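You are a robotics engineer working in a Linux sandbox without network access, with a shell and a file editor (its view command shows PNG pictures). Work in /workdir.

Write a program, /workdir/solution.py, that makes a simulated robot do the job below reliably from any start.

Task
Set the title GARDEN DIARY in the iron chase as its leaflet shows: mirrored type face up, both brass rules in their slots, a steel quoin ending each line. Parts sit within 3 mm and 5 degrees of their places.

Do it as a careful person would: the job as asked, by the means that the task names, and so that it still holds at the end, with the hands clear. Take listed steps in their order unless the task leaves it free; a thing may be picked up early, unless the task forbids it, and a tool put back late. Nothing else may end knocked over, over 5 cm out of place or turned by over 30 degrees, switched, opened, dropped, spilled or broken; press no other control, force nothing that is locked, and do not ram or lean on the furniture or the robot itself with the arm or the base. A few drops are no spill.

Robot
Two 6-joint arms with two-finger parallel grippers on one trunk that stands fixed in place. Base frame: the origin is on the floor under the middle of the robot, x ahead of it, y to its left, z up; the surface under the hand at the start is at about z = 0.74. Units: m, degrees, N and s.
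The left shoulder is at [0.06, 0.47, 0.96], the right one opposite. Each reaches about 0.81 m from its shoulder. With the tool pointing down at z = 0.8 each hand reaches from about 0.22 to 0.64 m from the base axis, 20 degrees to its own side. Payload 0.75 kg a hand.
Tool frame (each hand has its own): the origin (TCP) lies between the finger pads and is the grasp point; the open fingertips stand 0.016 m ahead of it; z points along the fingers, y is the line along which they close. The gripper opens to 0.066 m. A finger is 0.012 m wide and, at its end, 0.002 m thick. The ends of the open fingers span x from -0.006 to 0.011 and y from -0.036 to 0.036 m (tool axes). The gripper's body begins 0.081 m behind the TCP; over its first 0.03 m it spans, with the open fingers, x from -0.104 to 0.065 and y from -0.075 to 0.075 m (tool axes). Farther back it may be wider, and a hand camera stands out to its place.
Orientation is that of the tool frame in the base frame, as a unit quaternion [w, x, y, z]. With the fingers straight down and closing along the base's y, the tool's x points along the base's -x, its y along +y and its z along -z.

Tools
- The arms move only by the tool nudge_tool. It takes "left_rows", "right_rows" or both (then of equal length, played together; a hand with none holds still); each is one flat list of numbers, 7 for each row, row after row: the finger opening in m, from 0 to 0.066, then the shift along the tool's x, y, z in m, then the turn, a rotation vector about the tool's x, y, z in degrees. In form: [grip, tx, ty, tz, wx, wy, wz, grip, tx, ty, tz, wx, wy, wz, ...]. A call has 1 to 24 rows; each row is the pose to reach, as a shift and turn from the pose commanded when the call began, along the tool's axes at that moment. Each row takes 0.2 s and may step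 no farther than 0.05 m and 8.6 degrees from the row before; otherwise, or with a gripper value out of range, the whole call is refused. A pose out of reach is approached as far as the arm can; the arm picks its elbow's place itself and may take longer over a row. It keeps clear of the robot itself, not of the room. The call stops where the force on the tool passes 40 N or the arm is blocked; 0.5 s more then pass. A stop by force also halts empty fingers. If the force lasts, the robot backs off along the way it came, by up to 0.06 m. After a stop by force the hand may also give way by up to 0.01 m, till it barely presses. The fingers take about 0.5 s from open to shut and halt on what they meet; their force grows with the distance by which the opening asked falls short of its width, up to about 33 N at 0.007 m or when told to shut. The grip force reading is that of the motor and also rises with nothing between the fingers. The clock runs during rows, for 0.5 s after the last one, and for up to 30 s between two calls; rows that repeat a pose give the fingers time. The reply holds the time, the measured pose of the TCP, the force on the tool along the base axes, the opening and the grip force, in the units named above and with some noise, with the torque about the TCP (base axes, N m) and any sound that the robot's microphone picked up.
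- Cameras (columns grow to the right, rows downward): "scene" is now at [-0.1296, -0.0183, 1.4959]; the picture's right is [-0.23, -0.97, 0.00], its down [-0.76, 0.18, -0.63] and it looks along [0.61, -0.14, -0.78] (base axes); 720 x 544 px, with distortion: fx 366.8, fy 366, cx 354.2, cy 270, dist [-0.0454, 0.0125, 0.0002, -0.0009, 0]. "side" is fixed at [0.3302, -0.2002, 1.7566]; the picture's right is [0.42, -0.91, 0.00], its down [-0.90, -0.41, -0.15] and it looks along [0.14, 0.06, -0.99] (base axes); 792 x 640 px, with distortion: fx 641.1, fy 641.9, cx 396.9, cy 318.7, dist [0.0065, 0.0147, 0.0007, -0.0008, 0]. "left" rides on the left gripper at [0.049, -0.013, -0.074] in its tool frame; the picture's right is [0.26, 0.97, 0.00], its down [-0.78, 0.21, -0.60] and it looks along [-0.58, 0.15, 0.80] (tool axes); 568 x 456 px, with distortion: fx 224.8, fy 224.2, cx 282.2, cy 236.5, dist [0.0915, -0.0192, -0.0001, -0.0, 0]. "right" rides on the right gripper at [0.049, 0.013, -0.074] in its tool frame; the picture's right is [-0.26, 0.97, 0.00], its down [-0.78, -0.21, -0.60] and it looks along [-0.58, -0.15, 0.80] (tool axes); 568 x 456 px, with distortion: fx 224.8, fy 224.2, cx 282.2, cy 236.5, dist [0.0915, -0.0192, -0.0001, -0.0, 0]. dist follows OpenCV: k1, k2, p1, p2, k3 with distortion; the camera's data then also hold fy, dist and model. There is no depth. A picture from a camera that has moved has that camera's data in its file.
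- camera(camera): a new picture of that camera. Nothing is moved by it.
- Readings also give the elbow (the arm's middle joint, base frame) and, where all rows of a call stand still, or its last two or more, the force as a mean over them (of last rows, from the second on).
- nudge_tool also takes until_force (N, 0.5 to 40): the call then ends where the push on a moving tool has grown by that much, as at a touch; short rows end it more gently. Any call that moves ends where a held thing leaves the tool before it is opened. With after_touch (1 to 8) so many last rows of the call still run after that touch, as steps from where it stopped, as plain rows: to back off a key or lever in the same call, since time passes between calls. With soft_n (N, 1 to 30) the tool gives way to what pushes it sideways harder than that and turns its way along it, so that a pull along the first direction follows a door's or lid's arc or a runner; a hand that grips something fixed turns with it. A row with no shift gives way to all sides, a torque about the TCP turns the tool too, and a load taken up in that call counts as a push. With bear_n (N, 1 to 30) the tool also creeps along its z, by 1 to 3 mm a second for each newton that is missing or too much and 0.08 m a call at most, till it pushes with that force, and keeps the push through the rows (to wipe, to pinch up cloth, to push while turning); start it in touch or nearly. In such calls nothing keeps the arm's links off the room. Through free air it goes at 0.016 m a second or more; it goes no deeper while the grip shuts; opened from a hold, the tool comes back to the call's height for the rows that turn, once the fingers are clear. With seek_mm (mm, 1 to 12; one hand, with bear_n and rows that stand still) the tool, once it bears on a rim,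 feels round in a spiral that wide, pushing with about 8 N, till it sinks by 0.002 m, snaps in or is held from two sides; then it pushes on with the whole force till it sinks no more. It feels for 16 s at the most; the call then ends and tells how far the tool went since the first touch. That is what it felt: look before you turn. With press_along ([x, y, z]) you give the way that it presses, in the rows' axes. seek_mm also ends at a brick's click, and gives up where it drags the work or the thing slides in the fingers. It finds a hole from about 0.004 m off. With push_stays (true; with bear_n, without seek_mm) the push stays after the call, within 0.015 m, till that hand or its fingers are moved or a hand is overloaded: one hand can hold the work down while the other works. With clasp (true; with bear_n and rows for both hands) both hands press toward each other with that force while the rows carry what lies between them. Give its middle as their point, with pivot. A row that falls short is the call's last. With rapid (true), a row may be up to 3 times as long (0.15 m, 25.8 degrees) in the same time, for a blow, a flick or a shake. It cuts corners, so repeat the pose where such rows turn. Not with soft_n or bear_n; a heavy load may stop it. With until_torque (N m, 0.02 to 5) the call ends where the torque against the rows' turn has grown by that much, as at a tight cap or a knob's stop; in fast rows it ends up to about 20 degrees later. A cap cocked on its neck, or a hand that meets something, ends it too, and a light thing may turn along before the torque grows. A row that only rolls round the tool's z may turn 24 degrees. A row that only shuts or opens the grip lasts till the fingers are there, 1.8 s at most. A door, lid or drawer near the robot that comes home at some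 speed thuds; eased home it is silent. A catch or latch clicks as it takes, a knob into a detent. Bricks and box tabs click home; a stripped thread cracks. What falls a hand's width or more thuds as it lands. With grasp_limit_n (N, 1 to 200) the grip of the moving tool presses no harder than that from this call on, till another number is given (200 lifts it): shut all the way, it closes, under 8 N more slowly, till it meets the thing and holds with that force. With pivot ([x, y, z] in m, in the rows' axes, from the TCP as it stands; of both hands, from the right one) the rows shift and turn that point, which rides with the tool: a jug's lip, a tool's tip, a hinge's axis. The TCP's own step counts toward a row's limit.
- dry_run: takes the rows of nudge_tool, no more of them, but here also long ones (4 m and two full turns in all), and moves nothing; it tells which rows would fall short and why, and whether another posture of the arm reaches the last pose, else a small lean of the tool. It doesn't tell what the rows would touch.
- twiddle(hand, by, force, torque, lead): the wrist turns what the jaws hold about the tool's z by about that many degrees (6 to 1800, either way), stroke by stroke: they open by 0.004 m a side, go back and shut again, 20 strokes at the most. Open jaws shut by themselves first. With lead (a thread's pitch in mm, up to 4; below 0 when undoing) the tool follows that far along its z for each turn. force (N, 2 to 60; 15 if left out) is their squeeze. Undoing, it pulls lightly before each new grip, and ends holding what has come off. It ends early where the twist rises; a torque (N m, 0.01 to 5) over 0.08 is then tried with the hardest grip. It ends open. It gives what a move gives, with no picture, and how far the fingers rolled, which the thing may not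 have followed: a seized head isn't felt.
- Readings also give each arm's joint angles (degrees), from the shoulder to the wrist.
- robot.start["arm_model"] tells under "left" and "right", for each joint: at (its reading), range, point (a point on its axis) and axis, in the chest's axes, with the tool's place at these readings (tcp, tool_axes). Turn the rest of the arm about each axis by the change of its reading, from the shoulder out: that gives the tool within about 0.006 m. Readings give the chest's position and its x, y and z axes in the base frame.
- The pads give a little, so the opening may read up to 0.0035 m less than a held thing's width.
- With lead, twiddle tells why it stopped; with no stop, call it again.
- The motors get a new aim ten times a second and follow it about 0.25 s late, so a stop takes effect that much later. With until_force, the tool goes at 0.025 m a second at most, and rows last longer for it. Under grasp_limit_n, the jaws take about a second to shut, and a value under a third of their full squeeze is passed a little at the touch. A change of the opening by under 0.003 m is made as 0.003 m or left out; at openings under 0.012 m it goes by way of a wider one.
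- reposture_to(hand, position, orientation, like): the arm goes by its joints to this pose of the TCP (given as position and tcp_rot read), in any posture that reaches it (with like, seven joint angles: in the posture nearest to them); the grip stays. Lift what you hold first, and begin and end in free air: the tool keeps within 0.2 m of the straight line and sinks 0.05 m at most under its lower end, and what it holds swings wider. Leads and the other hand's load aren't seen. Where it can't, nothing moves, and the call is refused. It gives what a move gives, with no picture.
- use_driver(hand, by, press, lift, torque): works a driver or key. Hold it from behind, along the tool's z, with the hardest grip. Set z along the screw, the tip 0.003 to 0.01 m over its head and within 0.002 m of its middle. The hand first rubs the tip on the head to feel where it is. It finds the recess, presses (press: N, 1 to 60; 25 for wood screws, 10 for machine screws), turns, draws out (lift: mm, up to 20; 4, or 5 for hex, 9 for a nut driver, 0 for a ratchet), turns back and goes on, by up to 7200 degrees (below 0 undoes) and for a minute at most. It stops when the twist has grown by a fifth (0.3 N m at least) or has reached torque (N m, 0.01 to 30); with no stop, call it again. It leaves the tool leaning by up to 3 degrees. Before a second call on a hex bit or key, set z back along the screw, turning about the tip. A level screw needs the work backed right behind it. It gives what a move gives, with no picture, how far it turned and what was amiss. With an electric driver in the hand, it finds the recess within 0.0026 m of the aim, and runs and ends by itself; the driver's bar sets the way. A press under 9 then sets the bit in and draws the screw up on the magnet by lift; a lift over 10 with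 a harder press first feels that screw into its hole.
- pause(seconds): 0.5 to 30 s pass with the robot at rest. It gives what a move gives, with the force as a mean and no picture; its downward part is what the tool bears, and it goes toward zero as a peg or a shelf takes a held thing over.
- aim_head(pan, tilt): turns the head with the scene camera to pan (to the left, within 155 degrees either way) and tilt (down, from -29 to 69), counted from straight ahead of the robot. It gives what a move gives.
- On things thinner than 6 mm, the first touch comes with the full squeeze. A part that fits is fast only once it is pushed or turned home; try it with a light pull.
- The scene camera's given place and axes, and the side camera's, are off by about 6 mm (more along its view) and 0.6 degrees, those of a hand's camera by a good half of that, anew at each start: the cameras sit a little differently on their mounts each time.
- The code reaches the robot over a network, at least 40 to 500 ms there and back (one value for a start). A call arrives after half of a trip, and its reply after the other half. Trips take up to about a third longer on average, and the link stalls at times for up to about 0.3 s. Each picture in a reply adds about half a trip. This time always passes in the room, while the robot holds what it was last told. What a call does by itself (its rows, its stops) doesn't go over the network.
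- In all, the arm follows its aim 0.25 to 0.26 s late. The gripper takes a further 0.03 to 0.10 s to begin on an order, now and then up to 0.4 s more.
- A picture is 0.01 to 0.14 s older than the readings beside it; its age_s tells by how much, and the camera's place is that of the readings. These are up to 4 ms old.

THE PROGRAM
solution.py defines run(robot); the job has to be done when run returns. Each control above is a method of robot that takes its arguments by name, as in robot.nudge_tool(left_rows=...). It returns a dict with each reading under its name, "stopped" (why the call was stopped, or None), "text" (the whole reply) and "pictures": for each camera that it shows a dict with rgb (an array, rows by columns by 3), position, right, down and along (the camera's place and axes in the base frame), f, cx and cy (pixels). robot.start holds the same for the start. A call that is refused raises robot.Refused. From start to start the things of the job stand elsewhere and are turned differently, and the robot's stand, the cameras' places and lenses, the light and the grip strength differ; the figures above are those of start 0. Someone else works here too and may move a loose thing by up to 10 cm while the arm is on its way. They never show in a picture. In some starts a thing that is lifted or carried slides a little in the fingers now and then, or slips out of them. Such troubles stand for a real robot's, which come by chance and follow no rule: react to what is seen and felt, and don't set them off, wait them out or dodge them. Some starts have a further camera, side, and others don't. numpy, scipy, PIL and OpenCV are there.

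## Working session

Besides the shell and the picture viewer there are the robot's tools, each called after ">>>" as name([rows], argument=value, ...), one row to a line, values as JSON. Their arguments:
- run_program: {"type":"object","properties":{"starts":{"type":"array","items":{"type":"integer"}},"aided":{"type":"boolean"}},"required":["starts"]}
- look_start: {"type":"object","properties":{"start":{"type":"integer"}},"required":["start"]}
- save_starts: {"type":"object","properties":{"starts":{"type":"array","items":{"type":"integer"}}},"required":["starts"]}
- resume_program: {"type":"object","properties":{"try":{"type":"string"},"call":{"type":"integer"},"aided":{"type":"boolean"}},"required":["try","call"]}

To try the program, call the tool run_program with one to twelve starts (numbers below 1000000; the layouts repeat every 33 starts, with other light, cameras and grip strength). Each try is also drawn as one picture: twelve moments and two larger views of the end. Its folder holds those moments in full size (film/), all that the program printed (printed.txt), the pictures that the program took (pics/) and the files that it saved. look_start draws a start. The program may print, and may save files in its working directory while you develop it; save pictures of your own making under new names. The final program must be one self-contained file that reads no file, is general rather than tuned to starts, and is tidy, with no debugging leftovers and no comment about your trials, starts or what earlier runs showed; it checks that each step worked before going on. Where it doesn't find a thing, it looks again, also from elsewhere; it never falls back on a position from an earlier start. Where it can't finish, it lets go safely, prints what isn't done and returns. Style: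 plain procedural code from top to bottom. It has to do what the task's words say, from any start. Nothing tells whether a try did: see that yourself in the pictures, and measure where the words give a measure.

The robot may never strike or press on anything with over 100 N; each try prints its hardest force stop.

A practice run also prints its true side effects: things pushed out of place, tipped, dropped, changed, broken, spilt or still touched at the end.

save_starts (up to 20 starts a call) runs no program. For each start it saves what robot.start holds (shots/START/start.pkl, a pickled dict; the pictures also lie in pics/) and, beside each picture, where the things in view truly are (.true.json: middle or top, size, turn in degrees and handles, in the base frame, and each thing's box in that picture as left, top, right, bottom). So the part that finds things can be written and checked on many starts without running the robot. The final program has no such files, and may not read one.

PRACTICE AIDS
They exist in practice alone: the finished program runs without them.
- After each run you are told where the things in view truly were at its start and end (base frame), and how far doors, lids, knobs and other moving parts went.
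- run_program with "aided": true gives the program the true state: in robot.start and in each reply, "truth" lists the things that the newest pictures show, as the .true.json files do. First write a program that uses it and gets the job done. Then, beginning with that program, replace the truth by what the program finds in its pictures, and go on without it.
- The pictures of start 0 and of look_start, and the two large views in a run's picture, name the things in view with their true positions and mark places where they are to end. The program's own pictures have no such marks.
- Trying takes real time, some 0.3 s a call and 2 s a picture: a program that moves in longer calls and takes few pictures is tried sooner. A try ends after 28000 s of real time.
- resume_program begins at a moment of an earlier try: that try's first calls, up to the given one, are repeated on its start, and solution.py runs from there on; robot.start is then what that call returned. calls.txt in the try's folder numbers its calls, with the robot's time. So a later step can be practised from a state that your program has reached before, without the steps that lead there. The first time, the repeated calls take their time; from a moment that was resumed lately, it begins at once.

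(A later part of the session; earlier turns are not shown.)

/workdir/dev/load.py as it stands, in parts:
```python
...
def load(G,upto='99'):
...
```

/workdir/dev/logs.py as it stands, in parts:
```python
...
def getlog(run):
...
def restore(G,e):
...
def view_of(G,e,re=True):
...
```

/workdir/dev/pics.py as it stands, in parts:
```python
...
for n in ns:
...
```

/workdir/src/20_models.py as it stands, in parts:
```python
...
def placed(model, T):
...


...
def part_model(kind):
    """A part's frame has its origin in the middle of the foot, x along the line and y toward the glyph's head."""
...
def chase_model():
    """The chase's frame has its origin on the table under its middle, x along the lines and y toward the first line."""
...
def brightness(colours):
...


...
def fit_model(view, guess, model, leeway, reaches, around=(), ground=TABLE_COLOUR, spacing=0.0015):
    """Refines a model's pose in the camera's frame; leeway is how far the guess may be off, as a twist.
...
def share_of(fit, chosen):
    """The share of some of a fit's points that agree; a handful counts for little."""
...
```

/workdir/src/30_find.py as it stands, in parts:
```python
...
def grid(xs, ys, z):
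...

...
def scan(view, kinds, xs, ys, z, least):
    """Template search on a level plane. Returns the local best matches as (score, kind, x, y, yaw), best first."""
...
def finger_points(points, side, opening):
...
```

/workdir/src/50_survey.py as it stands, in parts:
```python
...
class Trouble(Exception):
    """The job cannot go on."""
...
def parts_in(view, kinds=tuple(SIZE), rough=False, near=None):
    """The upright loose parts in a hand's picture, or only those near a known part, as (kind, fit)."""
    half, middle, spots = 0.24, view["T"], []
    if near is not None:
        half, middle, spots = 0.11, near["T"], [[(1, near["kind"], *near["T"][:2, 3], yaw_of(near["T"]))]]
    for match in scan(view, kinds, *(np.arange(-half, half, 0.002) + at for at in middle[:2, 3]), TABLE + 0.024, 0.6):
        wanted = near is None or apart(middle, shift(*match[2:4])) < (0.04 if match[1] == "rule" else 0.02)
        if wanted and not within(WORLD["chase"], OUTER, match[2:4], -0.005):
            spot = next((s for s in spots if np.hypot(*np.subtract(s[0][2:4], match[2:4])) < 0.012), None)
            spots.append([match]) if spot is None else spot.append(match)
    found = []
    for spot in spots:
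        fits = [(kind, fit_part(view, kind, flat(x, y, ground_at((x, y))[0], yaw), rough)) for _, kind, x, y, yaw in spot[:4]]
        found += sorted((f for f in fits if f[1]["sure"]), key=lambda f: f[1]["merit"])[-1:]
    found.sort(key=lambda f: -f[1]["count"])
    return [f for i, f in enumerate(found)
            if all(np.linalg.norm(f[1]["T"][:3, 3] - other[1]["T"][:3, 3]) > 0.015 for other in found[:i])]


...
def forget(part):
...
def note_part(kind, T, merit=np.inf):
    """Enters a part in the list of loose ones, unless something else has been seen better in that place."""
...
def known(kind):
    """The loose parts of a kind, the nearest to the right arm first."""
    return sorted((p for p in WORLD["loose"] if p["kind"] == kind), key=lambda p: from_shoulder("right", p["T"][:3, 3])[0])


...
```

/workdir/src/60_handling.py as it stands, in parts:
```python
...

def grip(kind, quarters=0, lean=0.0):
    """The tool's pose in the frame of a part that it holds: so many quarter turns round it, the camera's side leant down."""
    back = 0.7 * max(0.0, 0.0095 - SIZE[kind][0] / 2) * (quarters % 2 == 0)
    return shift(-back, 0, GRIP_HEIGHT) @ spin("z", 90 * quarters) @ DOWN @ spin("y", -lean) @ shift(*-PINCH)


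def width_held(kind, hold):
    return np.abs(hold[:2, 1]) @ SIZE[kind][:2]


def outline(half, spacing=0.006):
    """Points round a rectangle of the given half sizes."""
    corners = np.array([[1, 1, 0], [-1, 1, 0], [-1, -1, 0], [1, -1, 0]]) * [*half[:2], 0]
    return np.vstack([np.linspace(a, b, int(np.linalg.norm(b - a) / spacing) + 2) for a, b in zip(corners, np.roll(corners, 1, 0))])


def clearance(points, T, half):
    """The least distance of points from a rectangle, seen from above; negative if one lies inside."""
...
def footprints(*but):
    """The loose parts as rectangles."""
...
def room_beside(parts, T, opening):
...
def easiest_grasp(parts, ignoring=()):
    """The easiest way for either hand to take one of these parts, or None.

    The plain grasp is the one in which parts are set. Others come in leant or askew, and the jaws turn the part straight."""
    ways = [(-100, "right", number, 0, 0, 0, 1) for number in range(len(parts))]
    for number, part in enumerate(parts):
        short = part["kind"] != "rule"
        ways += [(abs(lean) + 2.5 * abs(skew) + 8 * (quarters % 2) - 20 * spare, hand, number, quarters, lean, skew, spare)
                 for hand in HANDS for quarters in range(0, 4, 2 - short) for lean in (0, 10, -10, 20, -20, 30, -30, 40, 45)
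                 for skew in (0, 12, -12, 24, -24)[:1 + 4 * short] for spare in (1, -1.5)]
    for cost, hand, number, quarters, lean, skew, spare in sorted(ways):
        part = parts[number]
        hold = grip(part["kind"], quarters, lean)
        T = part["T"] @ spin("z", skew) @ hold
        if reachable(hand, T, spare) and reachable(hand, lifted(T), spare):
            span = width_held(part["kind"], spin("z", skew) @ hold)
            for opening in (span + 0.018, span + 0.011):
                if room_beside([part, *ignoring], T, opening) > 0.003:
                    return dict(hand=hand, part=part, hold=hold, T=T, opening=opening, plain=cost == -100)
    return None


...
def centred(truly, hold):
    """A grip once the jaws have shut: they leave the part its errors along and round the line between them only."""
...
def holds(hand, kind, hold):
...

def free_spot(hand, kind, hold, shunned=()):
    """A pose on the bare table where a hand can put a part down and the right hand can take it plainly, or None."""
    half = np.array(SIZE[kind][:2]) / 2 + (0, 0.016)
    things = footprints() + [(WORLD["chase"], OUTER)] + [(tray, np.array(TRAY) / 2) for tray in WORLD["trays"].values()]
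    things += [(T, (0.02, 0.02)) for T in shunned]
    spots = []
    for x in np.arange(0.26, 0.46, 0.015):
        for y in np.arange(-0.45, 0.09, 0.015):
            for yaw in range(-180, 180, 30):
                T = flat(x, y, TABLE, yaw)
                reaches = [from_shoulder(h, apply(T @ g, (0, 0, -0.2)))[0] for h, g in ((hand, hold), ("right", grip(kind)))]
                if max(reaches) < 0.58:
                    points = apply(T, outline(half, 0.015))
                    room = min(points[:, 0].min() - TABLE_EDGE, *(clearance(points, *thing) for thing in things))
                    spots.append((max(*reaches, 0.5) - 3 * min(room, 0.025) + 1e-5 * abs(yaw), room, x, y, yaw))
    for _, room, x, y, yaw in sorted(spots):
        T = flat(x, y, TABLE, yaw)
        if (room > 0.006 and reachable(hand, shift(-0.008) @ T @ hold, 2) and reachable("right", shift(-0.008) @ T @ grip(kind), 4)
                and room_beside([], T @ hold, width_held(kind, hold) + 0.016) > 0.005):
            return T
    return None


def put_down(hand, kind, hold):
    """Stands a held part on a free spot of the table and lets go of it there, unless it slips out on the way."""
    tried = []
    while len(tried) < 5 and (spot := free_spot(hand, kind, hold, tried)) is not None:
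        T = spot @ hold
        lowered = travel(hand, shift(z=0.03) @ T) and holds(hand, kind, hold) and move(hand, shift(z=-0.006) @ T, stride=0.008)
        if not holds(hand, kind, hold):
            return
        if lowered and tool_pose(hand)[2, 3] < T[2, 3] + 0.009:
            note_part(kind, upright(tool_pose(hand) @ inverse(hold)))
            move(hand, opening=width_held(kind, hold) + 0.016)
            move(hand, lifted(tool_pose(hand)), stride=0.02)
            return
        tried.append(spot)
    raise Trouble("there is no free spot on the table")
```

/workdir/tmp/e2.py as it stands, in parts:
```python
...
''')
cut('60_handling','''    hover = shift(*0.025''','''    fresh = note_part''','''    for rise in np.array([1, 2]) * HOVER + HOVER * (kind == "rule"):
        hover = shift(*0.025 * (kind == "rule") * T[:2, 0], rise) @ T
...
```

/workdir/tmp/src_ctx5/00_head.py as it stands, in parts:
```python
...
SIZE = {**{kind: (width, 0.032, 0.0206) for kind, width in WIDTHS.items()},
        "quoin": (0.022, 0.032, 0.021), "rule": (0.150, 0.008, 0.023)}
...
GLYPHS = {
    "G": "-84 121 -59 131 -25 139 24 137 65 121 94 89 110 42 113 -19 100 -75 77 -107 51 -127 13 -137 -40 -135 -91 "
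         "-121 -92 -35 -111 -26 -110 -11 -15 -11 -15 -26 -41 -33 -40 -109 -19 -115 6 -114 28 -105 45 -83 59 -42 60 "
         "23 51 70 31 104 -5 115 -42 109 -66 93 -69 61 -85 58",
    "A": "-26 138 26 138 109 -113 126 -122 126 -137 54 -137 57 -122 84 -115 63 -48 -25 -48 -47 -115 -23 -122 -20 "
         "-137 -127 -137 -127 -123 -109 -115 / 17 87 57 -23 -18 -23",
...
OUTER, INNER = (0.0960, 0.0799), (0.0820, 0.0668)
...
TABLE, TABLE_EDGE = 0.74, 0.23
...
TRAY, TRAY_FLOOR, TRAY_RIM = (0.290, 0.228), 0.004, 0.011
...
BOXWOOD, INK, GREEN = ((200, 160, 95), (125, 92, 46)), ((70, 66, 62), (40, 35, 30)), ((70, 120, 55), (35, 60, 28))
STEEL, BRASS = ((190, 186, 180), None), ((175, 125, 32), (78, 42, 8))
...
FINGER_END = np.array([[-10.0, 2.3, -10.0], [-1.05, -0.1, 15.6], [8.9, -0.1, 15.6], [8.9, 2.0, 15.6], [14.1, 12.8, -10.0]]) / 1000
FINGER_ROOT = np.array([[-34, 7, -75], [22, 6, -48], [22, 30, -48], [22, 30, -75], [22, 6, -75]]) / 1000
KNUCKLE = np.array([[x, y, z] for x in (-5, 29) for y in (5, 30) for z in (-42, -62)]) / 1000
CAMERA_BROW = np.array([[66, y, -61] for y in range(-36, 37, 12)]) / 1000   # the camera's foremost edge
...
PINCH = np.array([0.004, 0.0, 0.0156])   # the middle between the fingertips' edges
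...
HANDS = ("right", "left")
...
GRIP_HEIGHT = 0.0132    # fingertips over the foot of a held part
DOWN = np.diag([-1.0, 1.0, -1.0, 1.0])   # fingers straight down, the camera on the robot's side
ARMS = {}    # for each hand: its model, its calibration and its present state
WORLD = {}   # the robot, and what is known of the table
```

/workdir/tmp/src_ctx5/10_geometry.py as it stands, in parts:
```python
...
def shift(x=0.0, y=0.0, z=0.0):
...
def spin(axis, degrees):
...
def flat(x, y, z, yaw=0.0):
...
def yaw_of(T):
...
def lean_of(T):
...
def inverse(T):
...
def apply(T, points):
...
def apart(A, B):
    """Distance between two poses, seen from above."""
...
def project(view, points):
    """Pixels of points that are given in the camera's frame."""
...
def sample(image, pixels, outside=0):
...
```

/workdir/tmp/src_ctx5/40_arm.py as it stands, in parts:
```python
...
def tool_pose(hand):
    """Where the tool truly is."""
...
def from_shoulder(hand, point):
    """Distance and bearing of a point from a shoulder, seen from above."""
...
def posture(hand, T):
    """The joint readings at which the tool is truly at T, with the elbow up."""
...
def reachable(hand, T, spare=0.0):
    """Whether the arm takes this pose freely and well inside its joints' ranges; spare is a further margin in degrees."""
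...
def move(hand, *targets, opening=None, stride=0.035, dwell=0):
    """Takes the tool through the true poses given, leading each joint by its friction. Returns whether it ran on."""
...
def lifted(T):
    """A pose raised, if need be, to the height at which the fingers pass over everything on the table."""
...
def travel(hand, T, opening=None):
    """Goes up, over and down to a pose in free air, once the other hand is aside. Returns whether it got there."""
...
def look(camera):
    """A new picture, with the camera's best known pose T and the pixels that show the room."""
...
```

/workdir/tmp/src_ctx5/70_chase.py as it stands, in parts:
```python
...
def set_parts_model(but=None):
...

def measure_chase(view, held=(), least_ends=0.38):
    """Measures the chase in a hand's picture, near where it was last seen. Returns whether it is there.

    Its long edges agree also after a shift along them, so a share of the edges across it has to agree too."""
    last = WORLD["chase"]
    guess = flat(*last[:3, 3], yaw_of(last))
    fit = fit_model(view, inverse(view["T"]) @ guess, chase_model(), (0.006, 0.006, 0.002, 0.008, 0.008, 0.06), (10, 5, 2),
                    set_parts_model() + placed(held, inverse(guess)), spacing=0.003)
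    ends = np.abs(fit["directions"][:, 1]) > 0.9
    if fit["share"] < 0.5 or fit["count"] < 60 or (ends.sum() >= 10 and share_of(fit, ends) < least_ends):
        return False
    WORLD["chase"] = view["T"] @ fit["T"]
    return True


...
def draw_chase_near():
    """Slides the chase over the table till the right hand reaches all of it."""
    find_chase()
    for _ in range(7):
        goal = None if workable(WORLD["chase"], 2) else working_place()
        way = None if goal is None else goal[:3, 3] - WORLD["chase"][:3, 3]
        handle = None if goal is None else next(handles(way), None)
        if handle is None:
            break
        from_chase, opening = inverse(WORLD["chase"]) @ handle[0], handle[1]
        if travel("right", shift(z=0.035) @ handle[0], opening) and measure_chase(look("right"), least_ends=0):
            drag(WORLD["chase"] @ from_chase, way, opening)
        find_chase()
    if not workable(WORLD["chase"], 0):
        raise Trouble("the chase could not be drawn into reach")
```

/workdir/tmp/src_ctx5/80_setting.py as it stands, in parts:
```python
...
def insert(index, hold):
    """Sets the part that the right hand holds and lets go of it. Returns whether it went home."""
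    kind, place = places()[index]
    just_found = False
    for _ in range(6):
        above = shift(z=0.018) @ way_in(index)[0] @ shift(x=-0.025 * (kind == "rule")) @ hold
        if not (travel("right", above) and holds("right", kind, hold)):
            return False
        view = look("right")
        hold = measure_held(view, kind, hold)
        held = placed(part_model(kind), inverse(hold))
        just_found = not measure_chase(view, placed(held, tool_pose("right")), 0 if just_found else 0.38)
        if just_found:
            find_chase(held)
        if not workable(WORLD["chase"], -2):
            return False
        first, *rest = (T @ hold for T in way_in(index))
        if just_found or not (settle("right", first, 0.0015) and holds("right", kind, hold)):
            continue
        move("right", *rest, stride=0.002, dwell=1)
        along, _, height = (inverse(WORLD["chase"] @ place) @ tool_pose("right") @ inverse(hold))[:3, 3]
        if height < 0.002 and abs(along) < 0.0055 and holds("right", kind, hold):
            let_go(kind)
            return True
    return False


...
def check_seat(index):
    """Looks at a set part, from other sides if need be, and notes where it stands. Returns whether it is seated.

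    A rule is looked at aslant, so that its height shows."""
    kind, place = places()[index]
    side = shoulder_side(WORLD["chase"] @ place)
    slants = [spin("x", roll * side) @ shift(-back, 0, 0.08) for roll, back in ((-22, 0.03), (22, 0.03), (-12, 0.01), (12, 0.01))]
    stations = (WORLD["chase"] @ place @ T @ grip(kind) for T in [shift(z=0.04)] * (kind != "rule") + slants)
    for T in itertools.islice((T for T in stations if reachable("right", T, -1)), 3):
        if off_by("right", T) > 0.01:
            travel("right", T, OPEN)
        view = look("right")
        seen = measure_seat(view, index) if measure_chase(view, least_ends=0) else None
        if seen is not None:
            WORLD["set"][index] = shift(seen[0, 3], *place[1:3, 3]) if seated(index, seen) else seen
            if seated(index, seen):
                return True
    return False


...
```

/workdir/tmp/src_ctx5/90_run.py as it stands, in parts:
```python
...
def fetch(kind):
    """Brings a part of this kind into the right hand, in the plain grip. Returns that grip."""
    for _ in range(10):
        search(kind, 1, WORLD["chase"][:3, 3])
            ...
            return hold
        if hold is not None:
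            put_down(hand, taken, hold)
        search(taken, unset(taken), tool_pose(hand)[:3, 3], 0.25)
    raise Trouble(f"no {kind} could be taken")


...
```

```bash
cd /workdir && export OPENBLAS_NUM_THREADS=1 && cat > tmp/ev6.py <<'E'
# chase fits: positives and displaced guesses
import sys;sys.path.insert(0,'/workdir/dev');from load import *;load(globals());from logs import *
rng=np.random.default_rng(0);P=[];N=[]
for r in sorted(os.path.basename(x) for x in glob.glob('runs/02[34]*'))[int(sys.argv[1])::2]:
    L=getlog(r)['log'];ve=None;seen=set()
    for i,e in enumerate(L):
        if e['k']=='view': ve=e;H=None
        if e['k']=='out' and e['name']=='measure_held': H=e
        if e['k']=='out' and e['name']=='measure_chase' and ve['n'] not in seen and ve['v']['T'][2,3]<.92:
            seen.add(ve['n']);restore(globals(),ve);v=view_of(globals(),ve);last=e['chase']
            for k in range(3):
                a=rng.uniform(0,6.28);d=rng.uniform(.015,.1)*(k>0)
                g=flat(last[0,3]+d*np.cos(a),last[1,3]+d*np.sin(a),last[2,3],yaw_of(last)+rng.uniform(-5,5)*(k>1))
                held=placed(part_model(H['a'][1]),inverse(g)@tool_pose('right')@inverse(H['r'])) if H else []
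                f=fit_model(v,inverse(v['T'])@g,chase_model(),(0.006,0.006,0.002,0.008,0.008,0.06),(10,5,2),set_parts_model()+held,spacing=0.003)
                ends=np.abs(f["directions"][:, 1]) > 0.9;T=v['T']@f['T']
                (N if k else P).append((f['share'],f['count'],share_of(f,ends),ends.sum(),apart(T,g)*1000,apart(T,last)*1000,int(r[9:]),ve['n']))
pickle.dump((P,N),open('tmp/ev6_%s.pkl'%sys.argv[1],'wb'))
E
(timeout 570 python tmp/ev6.py 0 &  timeout 570 python tmp/ev6.py 1 ; wait); python - <<'E'
import pickle,numpy as np
np.set_printoptions(precision=2,suppress=True,linewidth=160)
D=[pickle.load(open('/workdir/tmp/ev6_%d.pkl'%i,'rb')) for i in (0,1)];P=np.array(D[0][0]+D[1][0]);N=np.array(D[0][1]+D[1][1]);N=N[N[:,5]>6]
print(len(P),len(N));print(np.percentile(P,[1,3,10,25,50],axis=0)[:,:5]);print(np.percentile(N,[50,75,90,97,99],axis=0)[:,:5])
for s,c,e in((.5,60,.38),(.5,60,0),(.4,40,.3),(.35,40,.25),(.35,40,.15),(.3,35,.1),(.3,35,0)):
    f=lambda A:((A[:,0]>=s)&(A[:,1]>=c)&((A[:,3]<10)|(A[:,2]>=e)))
    print(s,c,e,f(P).mean().round(3),f(N).mean().round(3),(f(N)&(N[:,4]<5)).mean().round(3))
print(P[P[:,0]<.5][::4])
E
```

```text
714 1425
[[  0.4   58.     0.21   8.78   0.  ]
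 [  0.44  63.     0.24  17.     0.  ]
 [  0.47 132.3    0.39  37.     0.  ]
 [  0.64 181.     0.53  52.     0.  ]
 [  0.73 247.     0.65  95.     0.  ]]
[[  0.13  39.     0.07  92.     3.52]
 [  0.2   62.     0.13 162.     5.14]
 [  0.32 100.     0.23 215.     6.63]
 [  0.53 171.     0.44 239.28   8.67]
 [  0.66 221.52   0.58 260.    10.02]]
0.5 60 0.38 0.847 0.006 0.001
0.5 60 0 0.871 0.034 0.018
0.4 40 0.3 0.943 0.011 0.004
0.35 40 0.25 0.962 0.015 0.005
0.35 40 0.15 0.992 0.029 0.012
0.3 35 0.1 0.999 0.057 0.027
0.3 35 0 0.999 0.114 0.06
[[  0.4  279.     0.73 163.     9.81   9.81 168.    38.  ]
 [  0.45  63.     0.28  48.     2.74   2.74 173.   379.  ]
 [  0.4   55.     0.24  47.     2.47   2.47 173.   414.  ]
 [  0.41  60.     0.23  51.     2.23   2.23 173.   438.  ]
 [  0.42  65.     0.23  54.     2.61   2.61 173.   473.  ]
 [  0.43  61.     0.28  51.     2.51   2.51 173.   508.  ]
 [  0.44  64.     0.25  55.     2.38   2.38 173.   532.  ]
 [  0.44  62.     0.31  49.     2.67   2.67 173.   567.  ]
 [  0.44 142.     0.37 197.     0.86   0.86 187.   453.  ]
 [  0.46 148.     0.4  199.     0.7    0.7  187.   469.  ]
 [  0.45 146.     0.4  200.     0.82   0.82 187.   497.  ]
 [  0.46 147.     0.42 202.     0.6    0.6  187.   525.  ]
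 [  0.47 152.     0.44 202.     0.78   0.78 187.   541.  ]
 [  0.47 152.     0.41 201.     1.13   1.13 187.   569.  ]
 [  0.46 146.     0.42 200.     0.92   0.92 187.   597.  ]
 [  0.48 157.     0.44 199.     0.63   0.63 187.   613.  ]
 [  0.46 131.     0.37 213.     0.92   0.92 193.   410.  ]
 [  0.44 129.     0.39 214.     0.49   0.49 193.   437.  ]
 [  0.45 131.     0.37 213.     0.51   0.51 193.   453.  ]
 [  0.46 132.     0.4  213.     0.88   0.88 193.   481.  ]
 [  0.46 134.     0.38 213.     0.84   0.84 193.   509.  ]
 [  0.47 134.     0.43 214.     0.83   0.83 193.   525.  ]
 [  0.47 134.     0.42 213.     0.58   0.58 193.   553.  ]]
```

```bash
cd /workdir && export OPENBLAS_NUM_THREADS=1 && cat > tmp/e3.py <<'E'
import sys;sys.path.insert(0,'/workdir/dev');from edit import *
sub('70_chase','def measure_chase(view, held=(), least_ends=0.38):','def measure_chase(view, held=(), expected=False):')
sub('70_chase','''    Its long edges agree also after a shift along them, so a share of the edges across it has to agree too."""''',
'''    Its long edges agree also after a shift along them, so a share of the edges across it has to agree too.
    Less has to agree where it is expected, because it has only just been seen or touched."""''')
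sub('70_chase','''    if fit["share"] < 0.5 or fit["count"] < 60 or (ends.sum() >= 10 and share_of(fit, ends) < least_ends):''',
'''    least_share, least_count, least_ends = (0.33, 35, 0.15) if expected else (0.42, 55, 0.36)
    if fit["share"] < least_share or fit["count"] < least_count or (ends.sum() >= 10 and share_of(fit, ends) < least_ends):''')
sub('70_chase','measure_chase(look("right"), least_ends=0)','measure_chase(look("right"), expected=True)')
sub('80_setting','measure_chase(view, least_ends=0)','measure_chase(view, expected=True)')
sub('80_setting','measure_chase(look("right"), least_ends=0)','measure_chase(look("right"), expected=True)')
sub('80_setting','''        just_found = not measure_chase(view, placed(held, tool_pose("right")), 0 if just_found else 0.38)
''','''        just_found = not (measure_chase(view, placed(held, tool_pose("right")), just_found) or just_found)
''')
sub('60_handling','abs(lean) + 2.5 * abs(skew) + 8 * (quarters % 2) - 20 * spare, hand, number, quarters, lean, skew, spare)',
 'abs(lean) + 2.5 * abs(skew) + 8 * (quarters % 2) - 20 * spare + 35 * (hand == "left"),\n                  hand, number, quarters, lean, skew, spare)')
cut('60_handling','def free_spot(','def put_down(','''def free_spot(hand, kind, hold, shunned=()):
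    """A pose on the bare table where a hand can put a part down and the right hand can take it, plainly if possible, or None."""
    half = np.array(SIZE[kind][:2]) / 2 + (0, 0.016)
    things = footprints() + [(WORLD["chase"], OUTER)] + [(tray, np.array(TRAY) / 2) for tray in WORLD["trays"].values()]
    things += [(T, (0.02, 0.02)) for T in shunned]
    for taking in [grip(kind)] + [grip(kind, 0, lean) for lean in (10, 20, 30) if hand == "left"]:
        spots = []
        for x, y, yaw in itertools.product(np.arange(0.26, 0.46, 0.015), np.arange(-0.45, 0.2, 0.015), range(-180, 180, 30)):
            T = flat(x, y, TABLE, yaw)
            reaches = [from_shoulder(h, apply(T @ g, (0, 0, -0.2)))[0] for h, g in ((hand, hold), ("right", taking))]
            if max(reaches) < 0.58:
                points = apply(T, outline(half, 0.015))
                room = min(points[:, 0].min() - TABLE_EDGE, *(clearance(points, *thing) for thing in things))
                spots.append((max(*reaches, 0.5) - 3 * min(room, 0.025) + 1e-5 * abs(yaw), room, x, y, yaw))
        for _, room, x, y, yaw in sorted(spots):
            T = flat(x, y, TABLE, yaw)
            if (room > 0.006 and reachable(hand, shift(-0.008) @ T @ hold, 2) and reachable("right", shift(-0.008) @ T @ taking, 4)
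                    and room_beside([], T @ hold, width_held(kind, hold) + 0.016) > 0.005):
                return T
    return None


''')
E
python tmp/e3.py; cat > tmp/t168.py <<'E'
import sys;sys.path.insert(0,'/workdir/dev');from load import *;load(globals());from logs import *
L=getlog('024_start168')['log'];e=[e for e in L if e['k']=='in' and e['name']=='put_down'][-1];restore(globals(),e)
def P(T): return '(%.1f,%.1f,%.1f|%.1f ln%.1f)'%(*T[:3,3]*1000,yaw_of(T),lean_of(T))
t=time.time();T=free_spot(*e['a']);print(P(T),time.time()-t)
p=note_part('rule',T);g=easiest_grasp([p]);print(g['hand'],P(g['T']),g['plain']);forget(p)
print(P(free_spot('right','rule',g['hold'])))
E
python tmp/t168.py
```

```text
(305.0,90.0,740.0|60.0 ln0.0) 0.4685554504394531
right (305.6,91.1,769.3|60.0 ln170.0) False
(350.0,-285.0,740.0|0.0 ln0.0)
```

```bash
cd /workdir && export OPENBLAS_NUM_THREADS=1 && python - <<'E'
import sys;sys.path.insert(0,'/workdir/dev');from logs import *
L=getlog('016_start9');print([e['n'] for e in L['log'] if e['k']=='view' and 335<e['n']<362])
E
python dev/pics.py 016_start9 $(python - <<'E'
import sys;sys.path.insert(0,'/workdir/dev');from logs import *
L=getlog('016_start9');print(','.join([str(e['n']) for e in L['log'] if e['k']=='view' and 340<e['n']<362][:4]))
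E
) 1.3 2
```

```text
[341, 343, 346, 348, 350, 352, 354, 356, 358, 361]
```

View /workdir/tmp/a.png

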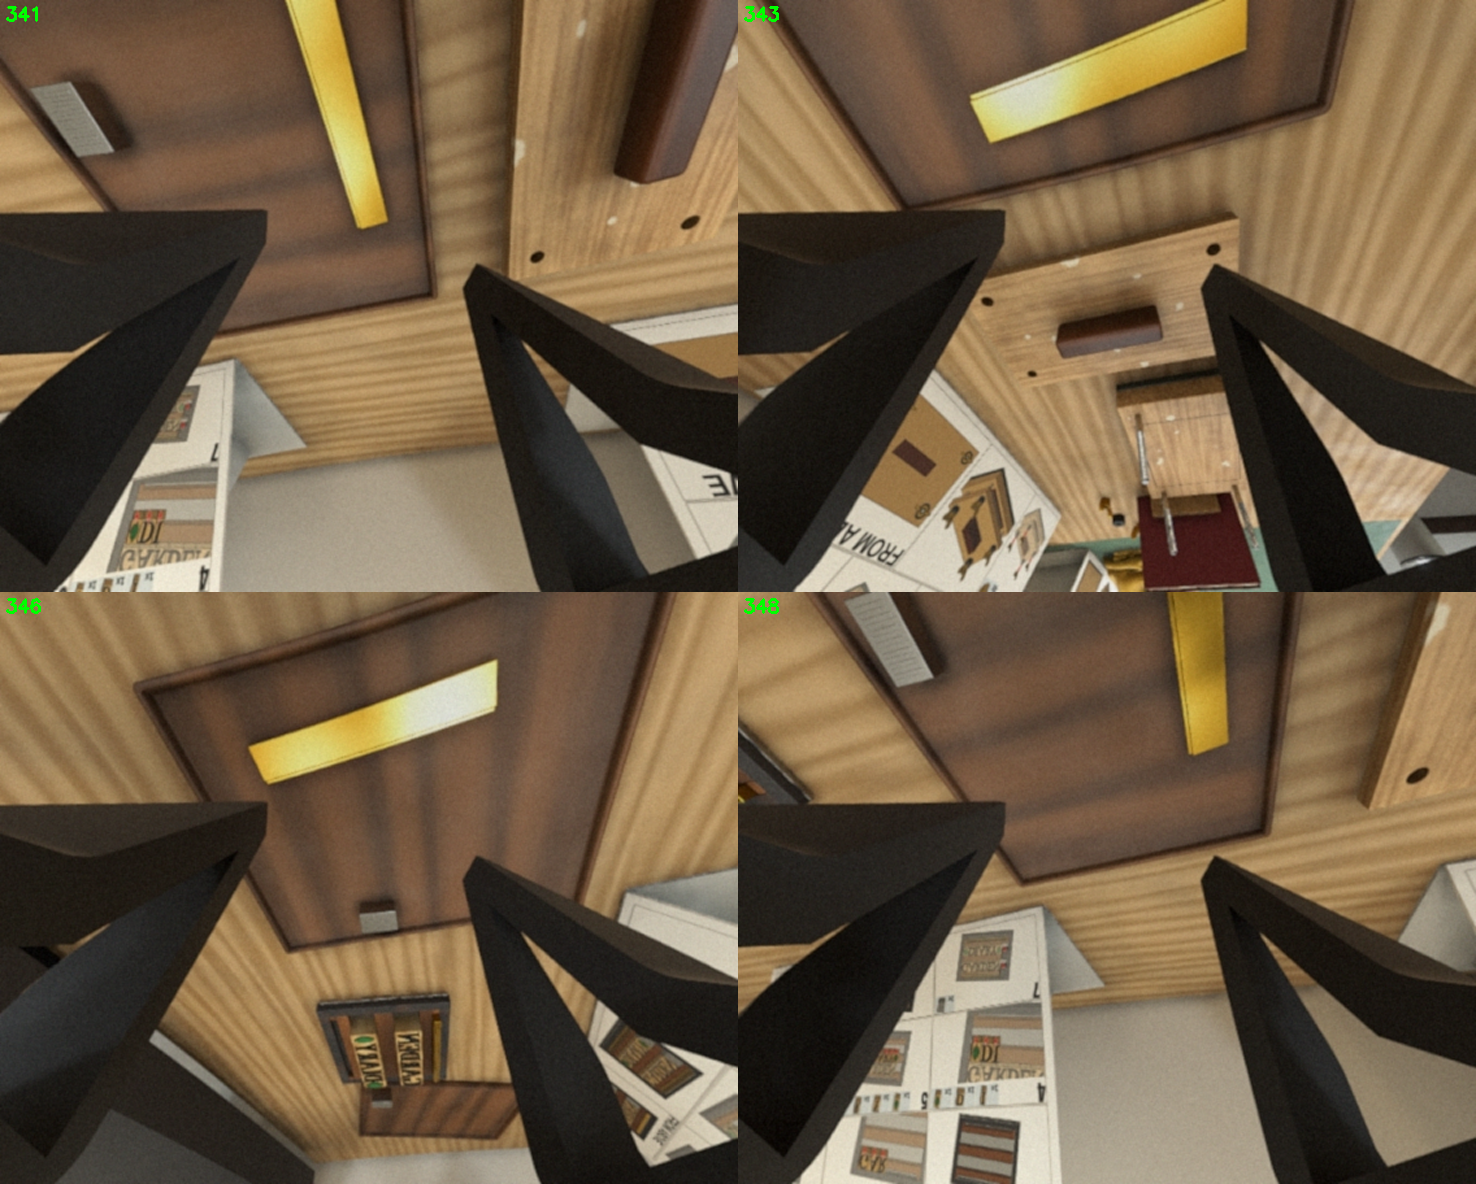

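```bash
cd /workdir && export OPENBLAS_NUM_THREADS=1 && cat > tmp/sl.py <<'E'
import sys;sys.path.insert(0,'/workdir/dev');from load import *;load(globals());from logs import *
for p in sorted(glob.glob('runs/0[12]*/log.pkl')):
    r=p.split('/')[1];L=getlog(r)['log'];pk=None;cnt={}
    for i,e in enumerate(L):
        if e['k']=='out' and e['name']=='pick' and e['r'] is not None:
            pk=e;k=next((a['part']['kind'] if 'part' in a else a.get('kind') for a in e['a'] if isinstance(a,dict)),'?');k=k if k in('rule','quoin') else 'type';cnt[k]=cnt.get(k,0)+1
        if e['k']=='call' and 'left the tool' in (e['r'].get('stopped') or ''):
            h='left' if 'left hand' in e['r']['stopped'] else 'right'
            t0=[x for x in L[:i] if x['k']=='call' and pk and x['n']==pk['n']]
            print('   ',r,e['n'],h,k if pk else None,'pos',np.round(e['r'][h+'_position'],3),'picked at',t0 and np.round(t0[0]['r'][h+'_position'],3),'dt',t0 and round(e['r']['t']-t0[0]['r']['t'],1),[l for l in e['text'].split('\n') if 'sound' in l.lower() or 'thud' in l][:1])
    if cnt: print(r,cnt,end='; ')
E
python tmp/sl.py
```

```text
013_start9 {'type': 1}; 014_start9 {'type': 19, 'rule': 1}; 015_start9 {'rule': 2};     016_start9 339 left rule pos [0.51 0.21 0.83] picked at [0.51 0.22 0.77] dt 1.9 []
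016_start9 {'rule': 2};     017_start9 321 right rule pos [ 0.44 -0.5   0.82] picked at [ 0.44 -0.51  0.77] dt 1.8 []
017_start9 {'rule': 1};     018_start9 351 right rule pos [ 0.43 -0.51  0.82] picked at [ 0.43 -0.51  0.77] dt 2.2 []
018_start9 {'rule': 16}; 019_start9 {'rule': 3, 'quoin': 3};     020_start100 51 right None pos [ 0.42 -0.18  0.77] picked at [] dt [] []
020_start100 {'type': 46, 'rule': 22, 'quoin': 19};     020_start101 378 right rule pos [ 0.6  -0.46  0.82] picked at [ 0.59 -0.46  0.77] dt 1.6 []
020_start101 {'type': 19, 'rule': 4, 'quoin': 3};     020_start102 72 right None pos [ 0.59 -0.11  0.77] picked at [] dt [] []
    020_start102 87 right None pos [ 0.59 -0.11  0.77] picked at [] dt [] []
    020_start102 100 right None pos [ 0.58 -0.11  0.77] picked at [] dt [] []
    020_start102 112 right None pos [ 0.59 -0.11  0.77] picked at [] dt [] []
    020_start102 129 right None pos [ 0.59 -0.11  0.77] picked at [] dt [] []
020_start103 {'type': 40, 'rule': 10, 'quoin': 10}; 020_start104 {'type': 18, 'rule': 3, 'quoin': 3}; 020_start99 {'type': 31, 'rule': 7, 'quoin': 10};     021_start134 609 right quoin pos [ 0.31 -0.05  0.82] picked at [ 0.29 -0.04  0.77] dt 2.4 []
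021_start134 {'type': 22, 'rule': 3, 'quoin': 3}; 021_start140 {'type': 19, 'rule': 3, 'quoin': 3}; 021_start150 {'type': 15}; 021_start164 {'type': 21, 'rule': 3, 'quoin': 2}; 023_start165 {'type': 19, 'rule': 3, 'quoin': 3}; 023_start183 {'type': 19, 'rule': 4, 'quoin': 3};     024_start166 401 right quoin pos [ 0.46 -0.32  0.82] picked at [ 0.47 -0.34  0.77] dt 2.2 []
024_start166 {'type': 19, 'rule': 4, 'quoin': 4}; 024_start167 {'type': 16};     024_start168 48 right None pos [ 0.49 -0.18  0.77] picked at [] dt [] []
024_start168 {'type': 20, 'rule': 2}; 024_start169 {'type': 19, 'rule': 3, 'quoin': 3}; 024_start173 {'type': 19, 'rule': 7}; 024_start177 {'type': 19, 'rule': 3, 'quoin': 3}; 024_start182 {'type': 19, 'rule': 3, 'quoin': 3}; 024_start187 {'type': 19, 'rule': 3, 'quoin': 7}; 024_start190 {'type': 20, 'rule': 4, 'quoin': 3}; 024_start193 {'type': 19, 'rule': 3, 'quoin': 5}; 024_start197 {'type': 21, 'rule': 3, 'quoin': 3}; 
```

```bash
cd /workdir && export OPENBLAS_NUM_THREADS=1 && grep -n '"rule"' src/*.py | cut -c1-190
```

```text
src/00_head.py:23:        "quoin": (0.022, 0.032, 0.021), "rule": (0.150, 0.008, 0.023)}
src/00_head.py:25:EITHER_WAY = ("N", "I", "leaf", "quoin", "rule")   # these look the same after a half turn
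src/20_models.py:27:    body = block([-x / 2, -y / 2, 0], [x / 2, y / 2, z], {"quoin": STEEL, "rule": BRASS}.get(kind, BOXWOOD))
src/30_find.py:59:        if kind in ("rule", "quoin"):
src/50_survey.py:66:    reaches = (14, 8, 3, 2) if kind == "rule" else (6, 3, 2)
src/50_survey.py:69:    fit["sure"] = share > (0.5 if kind == "rule" else 0.72) and fit["count"] > (45 if kind == "quoin" else 70)
src/50_survey.py:80:        wanted = near is None or apart(middle, shift(*match[2:4])) < (0.04 if match[1] == "rule" else 0.02)
src/50_survey.py:103:    rivals = [p for p in WORLD["loose"] if apart(p["T"], T) < (0.06 if p["kind"] == kind == "rule" else 0.014)]
src/60_handling.py:48:        short = part["kind"] != "rule"
src/60_handling.py:69:    for rise in np.array([1, 2]) * HOVER + HOVER * (kind == "rule"):
src/60_handling.py:70:        hover = shift(*0.025 * (kind == "rule") * T[:2, 0], rise) @ T
src/70_chase.py:6:    parts = [("rule", shift(0, side * np.mean(SLOT), BED)) for side in (1, -1)]
src/70_chase.py:11:    return sorted(parts, key=lambda part: {"rule": 1, "quoin": 2}.get(part[0], 0))
src/80_setting.py:7:    if kind == "rule":
src/80_setting.py:26:    if kind == "rule":
src/80_setting.py:53:        above = shift(z=0.018) @ way_in(index)[0] @ shift(x=-0.025 * (kind == "rule")) @ hold
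src/80_setting.py:78:    leeway = (0.002, 0.0004, 0.004, 0.005, 0.06, 0.003) if kind == "rule" else (0.003, 0.002, 0.002, 0.03, 0.03, 0.05)
src/80_setting.py:98:    stations = (WORLD["chase"] @ place @ T @ grip(kind) for T in [shift(z=0.04)] * (kind != "rule") + slants)
```

```bash
cd /workdir && export OPENBLAS_NUM_THREADS=1 && cat > tmp/e4.py <<'E'
import sys;sys.path.insert(0,'/workdir/dev');from edit import *
sub('00_head','"rule": (0.150, 0.008, 0.023)}\nLETTERS = tuple("GARDENIY")','"rule": (0.150, 0.008, 0.023), "fallen rule": (0.150, 0.023, 0.008)}\nLETTERS, RULES = tuple("GARDENIY"), ("rule", "fallen rule")')
sub('20_models','{"quoin": STEEL, "rule": BRASS}.get(kind, BOXWOOD))','BOXWOOD if kind in GLYPHS else BRASS if kind in RULES else STEEL)')
sub('30_find','kind in ("rule", "quoin"):','kind in (*RULES, "quoin"):')
sub('50_survey','(14, 8, 3, 2) if kind == "rule"','(14, 8, 3, 2) if kind in RULES')
sub('50_survey','(0.5 if kind == "rule" else 0.72)','(0.5 if kind in RULES else 0.72)')
sub('50_survey','(0.04 if match[1] == "rule" else 0.02)','(0.04 if match[1] in RULES else 0.02)')
sub('50_survey','p["kind"] == kind == "rule" else','p["kind"] in RULES and kind in RULES else')
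sub('50_survey','''    for match in scan(view, kinds, *(np.arange(-half, half, 0.002) + at for at in middle[:2, 3]), TABLE + 0.024, 0.6):
''','''    xs, ys = (np.arange(-half, half, 0.002) + at for at in middle[:2, 3])
    high, low = [kind for kind in kinds if kind != "fallen rule"], [kind for kind in kinds if kind == "fallen rule"]
    for match in sorted(scan(view, high, xs, ys, TABLE + 0.024, 0.6) + scan(view, low, xs, ys, TABLE + 0.01, 0.6), reverse=True):
''')
E
python tmp/e4.py; cat > tmp/fr1.py <<'E'
import sys;sys.path.insert(0,'/workdir/dev');from load import *;load(globals());from logs import *
np.set_printoptions(precision=0)
def P(T): return '(%.1f,%.1f,%.1f|%.1f ln%.1f)'%(*T[:3,3]*1000,yaw_of(T),lean_of(T))
L=getlog('016_start9')['log']
for e in L:
    if e['k']=='view' and 340<e['n']<375:
        restore(globals(),e);WORLD.setdefault('wall',-.7);v=view_of(globals(),e);t=time.time()
        for k,f in parts_in(v,RULES):
            print(e['n'],k,round(f['share'],2),f['count'],P(v['T']@f['T']),'%.1fs'%(time.time()-t))
            if k=='fallen rule':
                ys=np.arange(-.013,.0131,.0005);px=project(v,apply(f['T'],grid(np.linspace(-.07,.07,57),ys,.008)));ok=(sample(v['open'],px)>0).all(0)
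                p=sample(v['image'],px)[:,ok,:2].mean((1,2));print('   ',p[:16],p[::-1][:16])
E
python tmp/fr1.py
```

```text
341 fallen rule 0.71 182 (513.2,201.9,745.3|1.5 ln0.1) 0.2s
    [127. 163. 188. 196. 194. 193. 199. 207. 211. 212. 212. 211. 211. 210. 210. 210.] [ 63.  61.  60.  65.  85. 117. 152. 176. 188. 193. 194. 194. 194. 195. 196. 196.]
343 fallen rule 0.67 146 (513.3,201.5,747.5|1.6 ln0.2) 0.1s
    [ 96. 146. 191. 205. 193. 176. 186. 203. 208. 208. 207. 207. 206. 206. 206. 206.] [ 70.  67.  65.  67.  86. 124. 164. 186. 193. 194. 194. 195. 196. 197. 197. 197.]
346 fallen rule 0.64 155 (511.6,202.1,745.4|1.5 ln0.1) 0.1s
    [109. 149. 184. 202. 202. 198. 201. 209. 213. 215. 214. 214. 214. 214. 214. 214.] [ 67.  64.  64.  70.  98. 143. 182. 203. 208. 208. 208. 208. 209. 209. 209. 209.]
348 fallen rule 0.96 107 (509.2,199.5,753.5|1.1 ln0.5) 0.1s
    [ 62.  63.  76. 106. 142. 164. 164. 152. 150. 163. 173. 175. 174. 173. 172. 171.] [ 68.  67.  72.  88. 114. 132. 138. 140. 139. 139. 140. 141. 142. 143. 144. 146.]
352 fallen rule 0.98 186 (511.6,198.0,753.2|1.3 ln0.6) 0.1s
    [ 76.  88. 113. 144. 167. 175. 172. 167. 173. 182. 188. 189. 188. 188. 187. 186.] [ 82.  82.  88. 106. 131. 152. 162. 165. 165. 166. 166. 166. 166. 168. 169. 169.]
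354 fallen rule 0.91 164 (512.2,200.1,746.8|1.1 ln0.1) 0.1s
    [ 89.  91.  99. 111. 127. 144. 157. 166. 173. 177. 180. 182. 183. 183. 184. 184.] [ 70.  91. 117. 143. 164. 178. 186. 189. 190. 190. 190. 190. 190. 189. 189. 189.]
364 fallen rule 0.97 112 (512.5,197.8,748.7|1.1 ln0.3) 0.1s
    [ 80.  90. 107. 122. 132. 134. 131. 131. 136. 142. 146. 147. 148. 148. 149. 149.] [ 82.  83.  89. 102. 118. 131. 138. 141. 141. 142. 142. 142. 142. 143. 143. 143.]
366 fallen rule 0.96 233 (517.0,196.7,743.1|1.6 ln0.2) 0.1s
    [ 87.  91.  96. 103. 110. 118. 125. 130. 134. 136. 138. 139. 139. 140. 140. 140.] [ 73.  86.  99. 112. 123. 131. 137. 140. 142. 142. 142. 142. 142. 142. 142. 142.]
369 rule 0.94 178 (567.4,-75.7,736.9|87.1 ln0.5) 0.2s
369 fallen rule 0.99 144 (511.7,210.6,740.5|1.8 ln0.5) 0.2s
    [157. 162. 168. 174. 180. 185. 190. 193. 196. 198. 199. 199. 200. 200. 201. 201.] [155. 161. 167. 174. 180. 186. 191. 196. 199. 202. 203. 204. 205. 205. 205. 205.]
372 fallen rule 0.77 185 (513.3,200.3,747.0|1.6 ln0.5) 0.1s
    [ 85. 104. 127. 145. 153. 151. 147. 149. 158. 164. 165. 164. 163. 162. 162. 161.] [ 79.  84.  98. 119. 136. 145. 147. 148. 148. 149. 149. 149. 149. 149. 150. 150.]
```

```bash
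cd /workdir && export OPENBLAS_NUM_THREADS=1 && cat > tmp/e5.py <<'E'
import sys;sys.path.insert(0,'/workdir/dev');from edit import *
sub('00_head','EITHER_WAY = ("N", "I", "leaf", "quoin", "rule") ','EITHER_WAY = ("N", "I", "leaf", "quoin", *RULES) ')
cut('60_handling','def grip(','def outline(','''def grip(kind, quarters=0, lean=0.0):
    """The tool's pose in the frame of a part that it holds: so many quarter turns round it, the camera's side leant down."""
    if kind == "fallen rule":   # low down, and off its middle to leave room for the other hand
        return spin("z", 90 * quarters) @ shift(-0.016, 0, 0.001) @ DOWN @ spin("y", -lean) @ shift(*-PINCH)
    back = 0.7 * max(0.0, 0.0095 - SIZE[kind][0] / 2) * (quarters % 2 == 0)
    return shift(-back, 0, GRIP_HEIGHT) @ spin("z", 90 * quarters) @ DOWN @ spin("y", -lean) @ shift(*-PINCH)


def width_held(kind, hold):
    return np.abs(hold[:3, 1]) @ SIZE[kind]


''')
sub('60_handling','short = part["kind"] != "rule"','short = part["kind"] not in RULES')
sub('60_handling','HOVER * (kind == "rule"):','HOVER * (kind in RULES):')
sub('60_handling','0.025 * (kind == "rule") * T','0.025 * (kind in RULES) * T')
sub('60_handling','''for spare in (1, -1.5)]
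''','''for spare in (1, -1.5) if lean >= 0 or part["kind"] != "fallen rule"]
''')
sub('50_survey','if p["kind"] == kind), key','if p["kind"].split()[-1] == kind), key')
open('/workdir/src/65_righting.py','w').write('''# ---------------------------------------------------------------- standing up a fallen rule

def ribbed_side(hand, hold):
    """Along which side of its y a held fallen rule has its ribs, as 1 or -1; a fine dark line runs beside them."""
    near_end = np.sign(hold[0, 3]) * np.linspace(0.03, 0.06, 31)
    face = grid(near_end, np.arange(-0.011, 0.0111, 0.00025), SIZE["fallen rule"][2])
    here, lead = tool_pose(hand), 0
    for roll in (0, 20, -20):
        move(hand, shift(z=0.04) @ here @ spin("x", roll))
        view = look(hand)
        profile = brightness(sample(view["image"], project(view, apply(inverse(hold @ ARMS[hand]["mount"]), face)))).mean(1)
        dips = np.minimum(profile[:-8], profile[8:]) - profile[4:-4]
        lead += dips[-10:].max() - dips[:10].max()
    return 1 if lead > 0 else -1


def meeting(giver, taker, hold, taking):
    """A pose of a rule in the air at which two hands hold it in these grips, each from its own side, or None."""
    inward = 1 if giver == "right" else -1
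    for x, askew, half, roll in itertools.product((0.38, 0.42, 0.34), (0, 20, -20), (0, 180), (45, -45)):
        T = flat(x, 0, TABLE + 0.13, half + askew) @ spin("x", roll)
        giving, waiting = T @ hold, T @ taking @ shift(z=-0.05)
        if giving[2, 2] < 0 < inward * giving[1, 2] and reachable(giver, giving, 2) and reachable(taker, T @ taking, 2) \\
                and reachable(giver, giving @ shift(z=-0.05)) and reachable(taker, waiting):
            return T
    return None


def hand_over(giver, hold):
    """Passes a rule that one hand holds by its top and foot to the other, which takes it by its sides.

    Returns the hand that has it now and its grip, or None if the rule has slipped out."""
    taker = HANDS[1 - HANDS.index(giver)]
    move(giver, lifted(tool_pose(giver)), stride=0.02)
    hold = shift(z=SIZE["rule"][2] / 2) @ spin("x", 90 * ribbed_side(giver, hold)) @ shift(z=-SIZE["rule"][1] / 2) @ hold
    taking = spin("z", 180 * (hold[0, 3] < 0)) @ shift(-0.016, 0, -0.004) @ grip("rule", 0, 20)
    T = meeting(giver, taker, hold, taking)
    if T is None:
        raise Trouble("a fallen rule could not be stood up")
    for _ in range(3):
        if not (holds(giver, "rule", hold) and travel(giver, T @ hold)):
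            continue
        WORLD["working"] = taker
        rule = tool_pose(giver) @ inverse(hold)
        waiting = rule @ taking @ shift(z=-0.05)
        if travel(taker, waiting, 0.034) and holds(giver, "rule", hold) and move(taker, rule @ taking, stride=0.008, dwell=1):
            truly = centred(inverse(rule) @ tool_pose(taker), taking)
            move(taker, opening=0)
            if holds(taker, "rule", taking):
                move(giver, opening=0.04)
                move(giver, tool_pose(giver) @ shift(z=-0.05), stride=0.015)
                WORLD["working"] = giver
                return taker, truly
        move(taker, opening=0.034)
        move(taker, waiting, stride=0.015)
    if holds(giver, "rule", hold):
        raise Trouble("a fallen rule could not be stood up")
    return None
''')
sub('90_run','''        if hold is not None:
            put_down(hand, taken, hold)
''','''        if hold is not None and taken == "fallen rule":
            (hand, hold), taken = hand_over(hand, hold) or (hand, None), "rule"
        if hold is not None:
            put_down(hand, taken, hold)
''')
E
python tmp/e5.py; cat > tmp/fr2.py <<'E'
import sys;sys.path.insert(0,'/workdir/dev');from load import *;load(globals());from logs import *
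np.set_printoptions(precision=0)
def P(T): return '(%.0f,%.0f,%.0f|%.0f ln%.0f)'%(*T[:3,3]*1000,yaw_of(T),lean_of(T))
L=getlog('024_start166')['log'];restore(globals(),[e for e in L if e['k']=='in' and e['name']=='pick'][0])
def cloud(T,op):
    e=np.vstack([np.linspace(FINGER_END[a],FINGER_END[b],8) for a,b in((1,0),(3,4),(1,3),(0,4))]+[np.linspace(FINGER_END[0],FINGER_ROOT[0],12),np.linspace(FINGER_END[4],FINGER_ROOT[2],12),np.linspace(FINGER_END[4],FINGER_ROOT[1],12),KNUCKLE])
    b=np.array([[x,y,z] for x in np.linspace(-104,65,18) for y in(-75,75) for z in(-81,-111)])/1000
    return apply(T,np.vstack([finger_points(e,s,op) for s in(-1,1)])),apply(T,np.vstack([b,CAMERA_BROW]))
from scipy.spatial.distance import cdist
for giver in HANDS:
  taker=HANDS[1-HANDS.index(giver)]
  for side in(1,-1):
    for lean in(0,20,45):
        h=grip('fallen rule',0,lean);hold=shift(z=SIZE["rule"][2] / 2) @ spin("x", 90 * side) @ shift(z=-SIZE["rule"][1] / 2) @ h
        taking = spin("z", 180 * (hold[0, 3] < 0)) @ shift(-0.016, 0, -0.004) @ grip("rule", 0, 20)
        T=meeting(giver,taker,hold,taking);a,b=cloud(hold,.04),cloud(taking,.034)
        print(giver,side,lean,None if T is None else (P(T),np.degrees(posture(giver,T@hold)),np.degrees(posture(taker,T@taking))),'%.0f %.0f'%(cdist(a[0],b[0]).min()*1000,cdist(np.vstack(a),b[1]).min()*1000))
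E
python tmp/fr2.py
```

```text
right 1 0 ('(420,0,870|20 ln45)', array([40., 41., 72., 50., 60., -2.]), array([  38.,   37.,   82.,   57.,   50., -167.])) 14 19
right 1 20 ('(420,0,870|20 ln45)', array([ 45.,  31.,  93.,  64.,  31., -16.]), array([  38.,   37.,   82.,   57.,   50., -167.])) 23 43
right 1 45 None 29 52
right -1 0 ('(380,0,870|160 ln45)', array([  50.,   27.,   98.,   50.,   19., -152.]), array([ 46.,  26., 103.,  70.,  29., -25.])) 14 19
right -1 20 ('(380,0,870|160 ln45)', array([  42.,   34.,   87.,   60.,   45., -165.]), array([ 46.,  26., 103.,  70.,  29., -25.])) 23 43
right -1 45 ('(380,0,870|160 ln45)', array([  36.,   51.,   63.,   62.,   78., -163.]), array([ 46.,  26., 103.,  70.,  29., -25.])) 29 52
left 1 0 ('(380,0,870|-160 ln45)', array([  50.,   28.,   97.,   50.,   19., -155.]), array([ 46.,  25., 103.,  71.,  29., -23.])) 14 19
left 1 20 ('(420,0,870|-160 ln45)', array([  39.,   40.,   77.,   56.,   51., -164.]), array([ 43.,  30.,  95.,  65.,  33., -19.])) 23 43
left 1 45 ('(380,0,870|-160 ln45)', array([  36.,   51.,   62.,   61.,   78., -165.]), array([ 46.,  25., 103.,  71.,  29., -23.])) 29 52
left -1 0 ('(420,0,870|-20 ln45)', array([40., 42., 72., 49., 61., -5.]), array([  38.,   37.,   82.,   58.,   50., -164.])) 14 19
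left -1 20 ('(420,0,870|-20 ln45)', array([ 45.,  31.,  93.,  63.,  32., -18.]), array([  38.,   37.,   82.,   58.,   50., -164.])) 23 43
left -1 45 None 29 52
```

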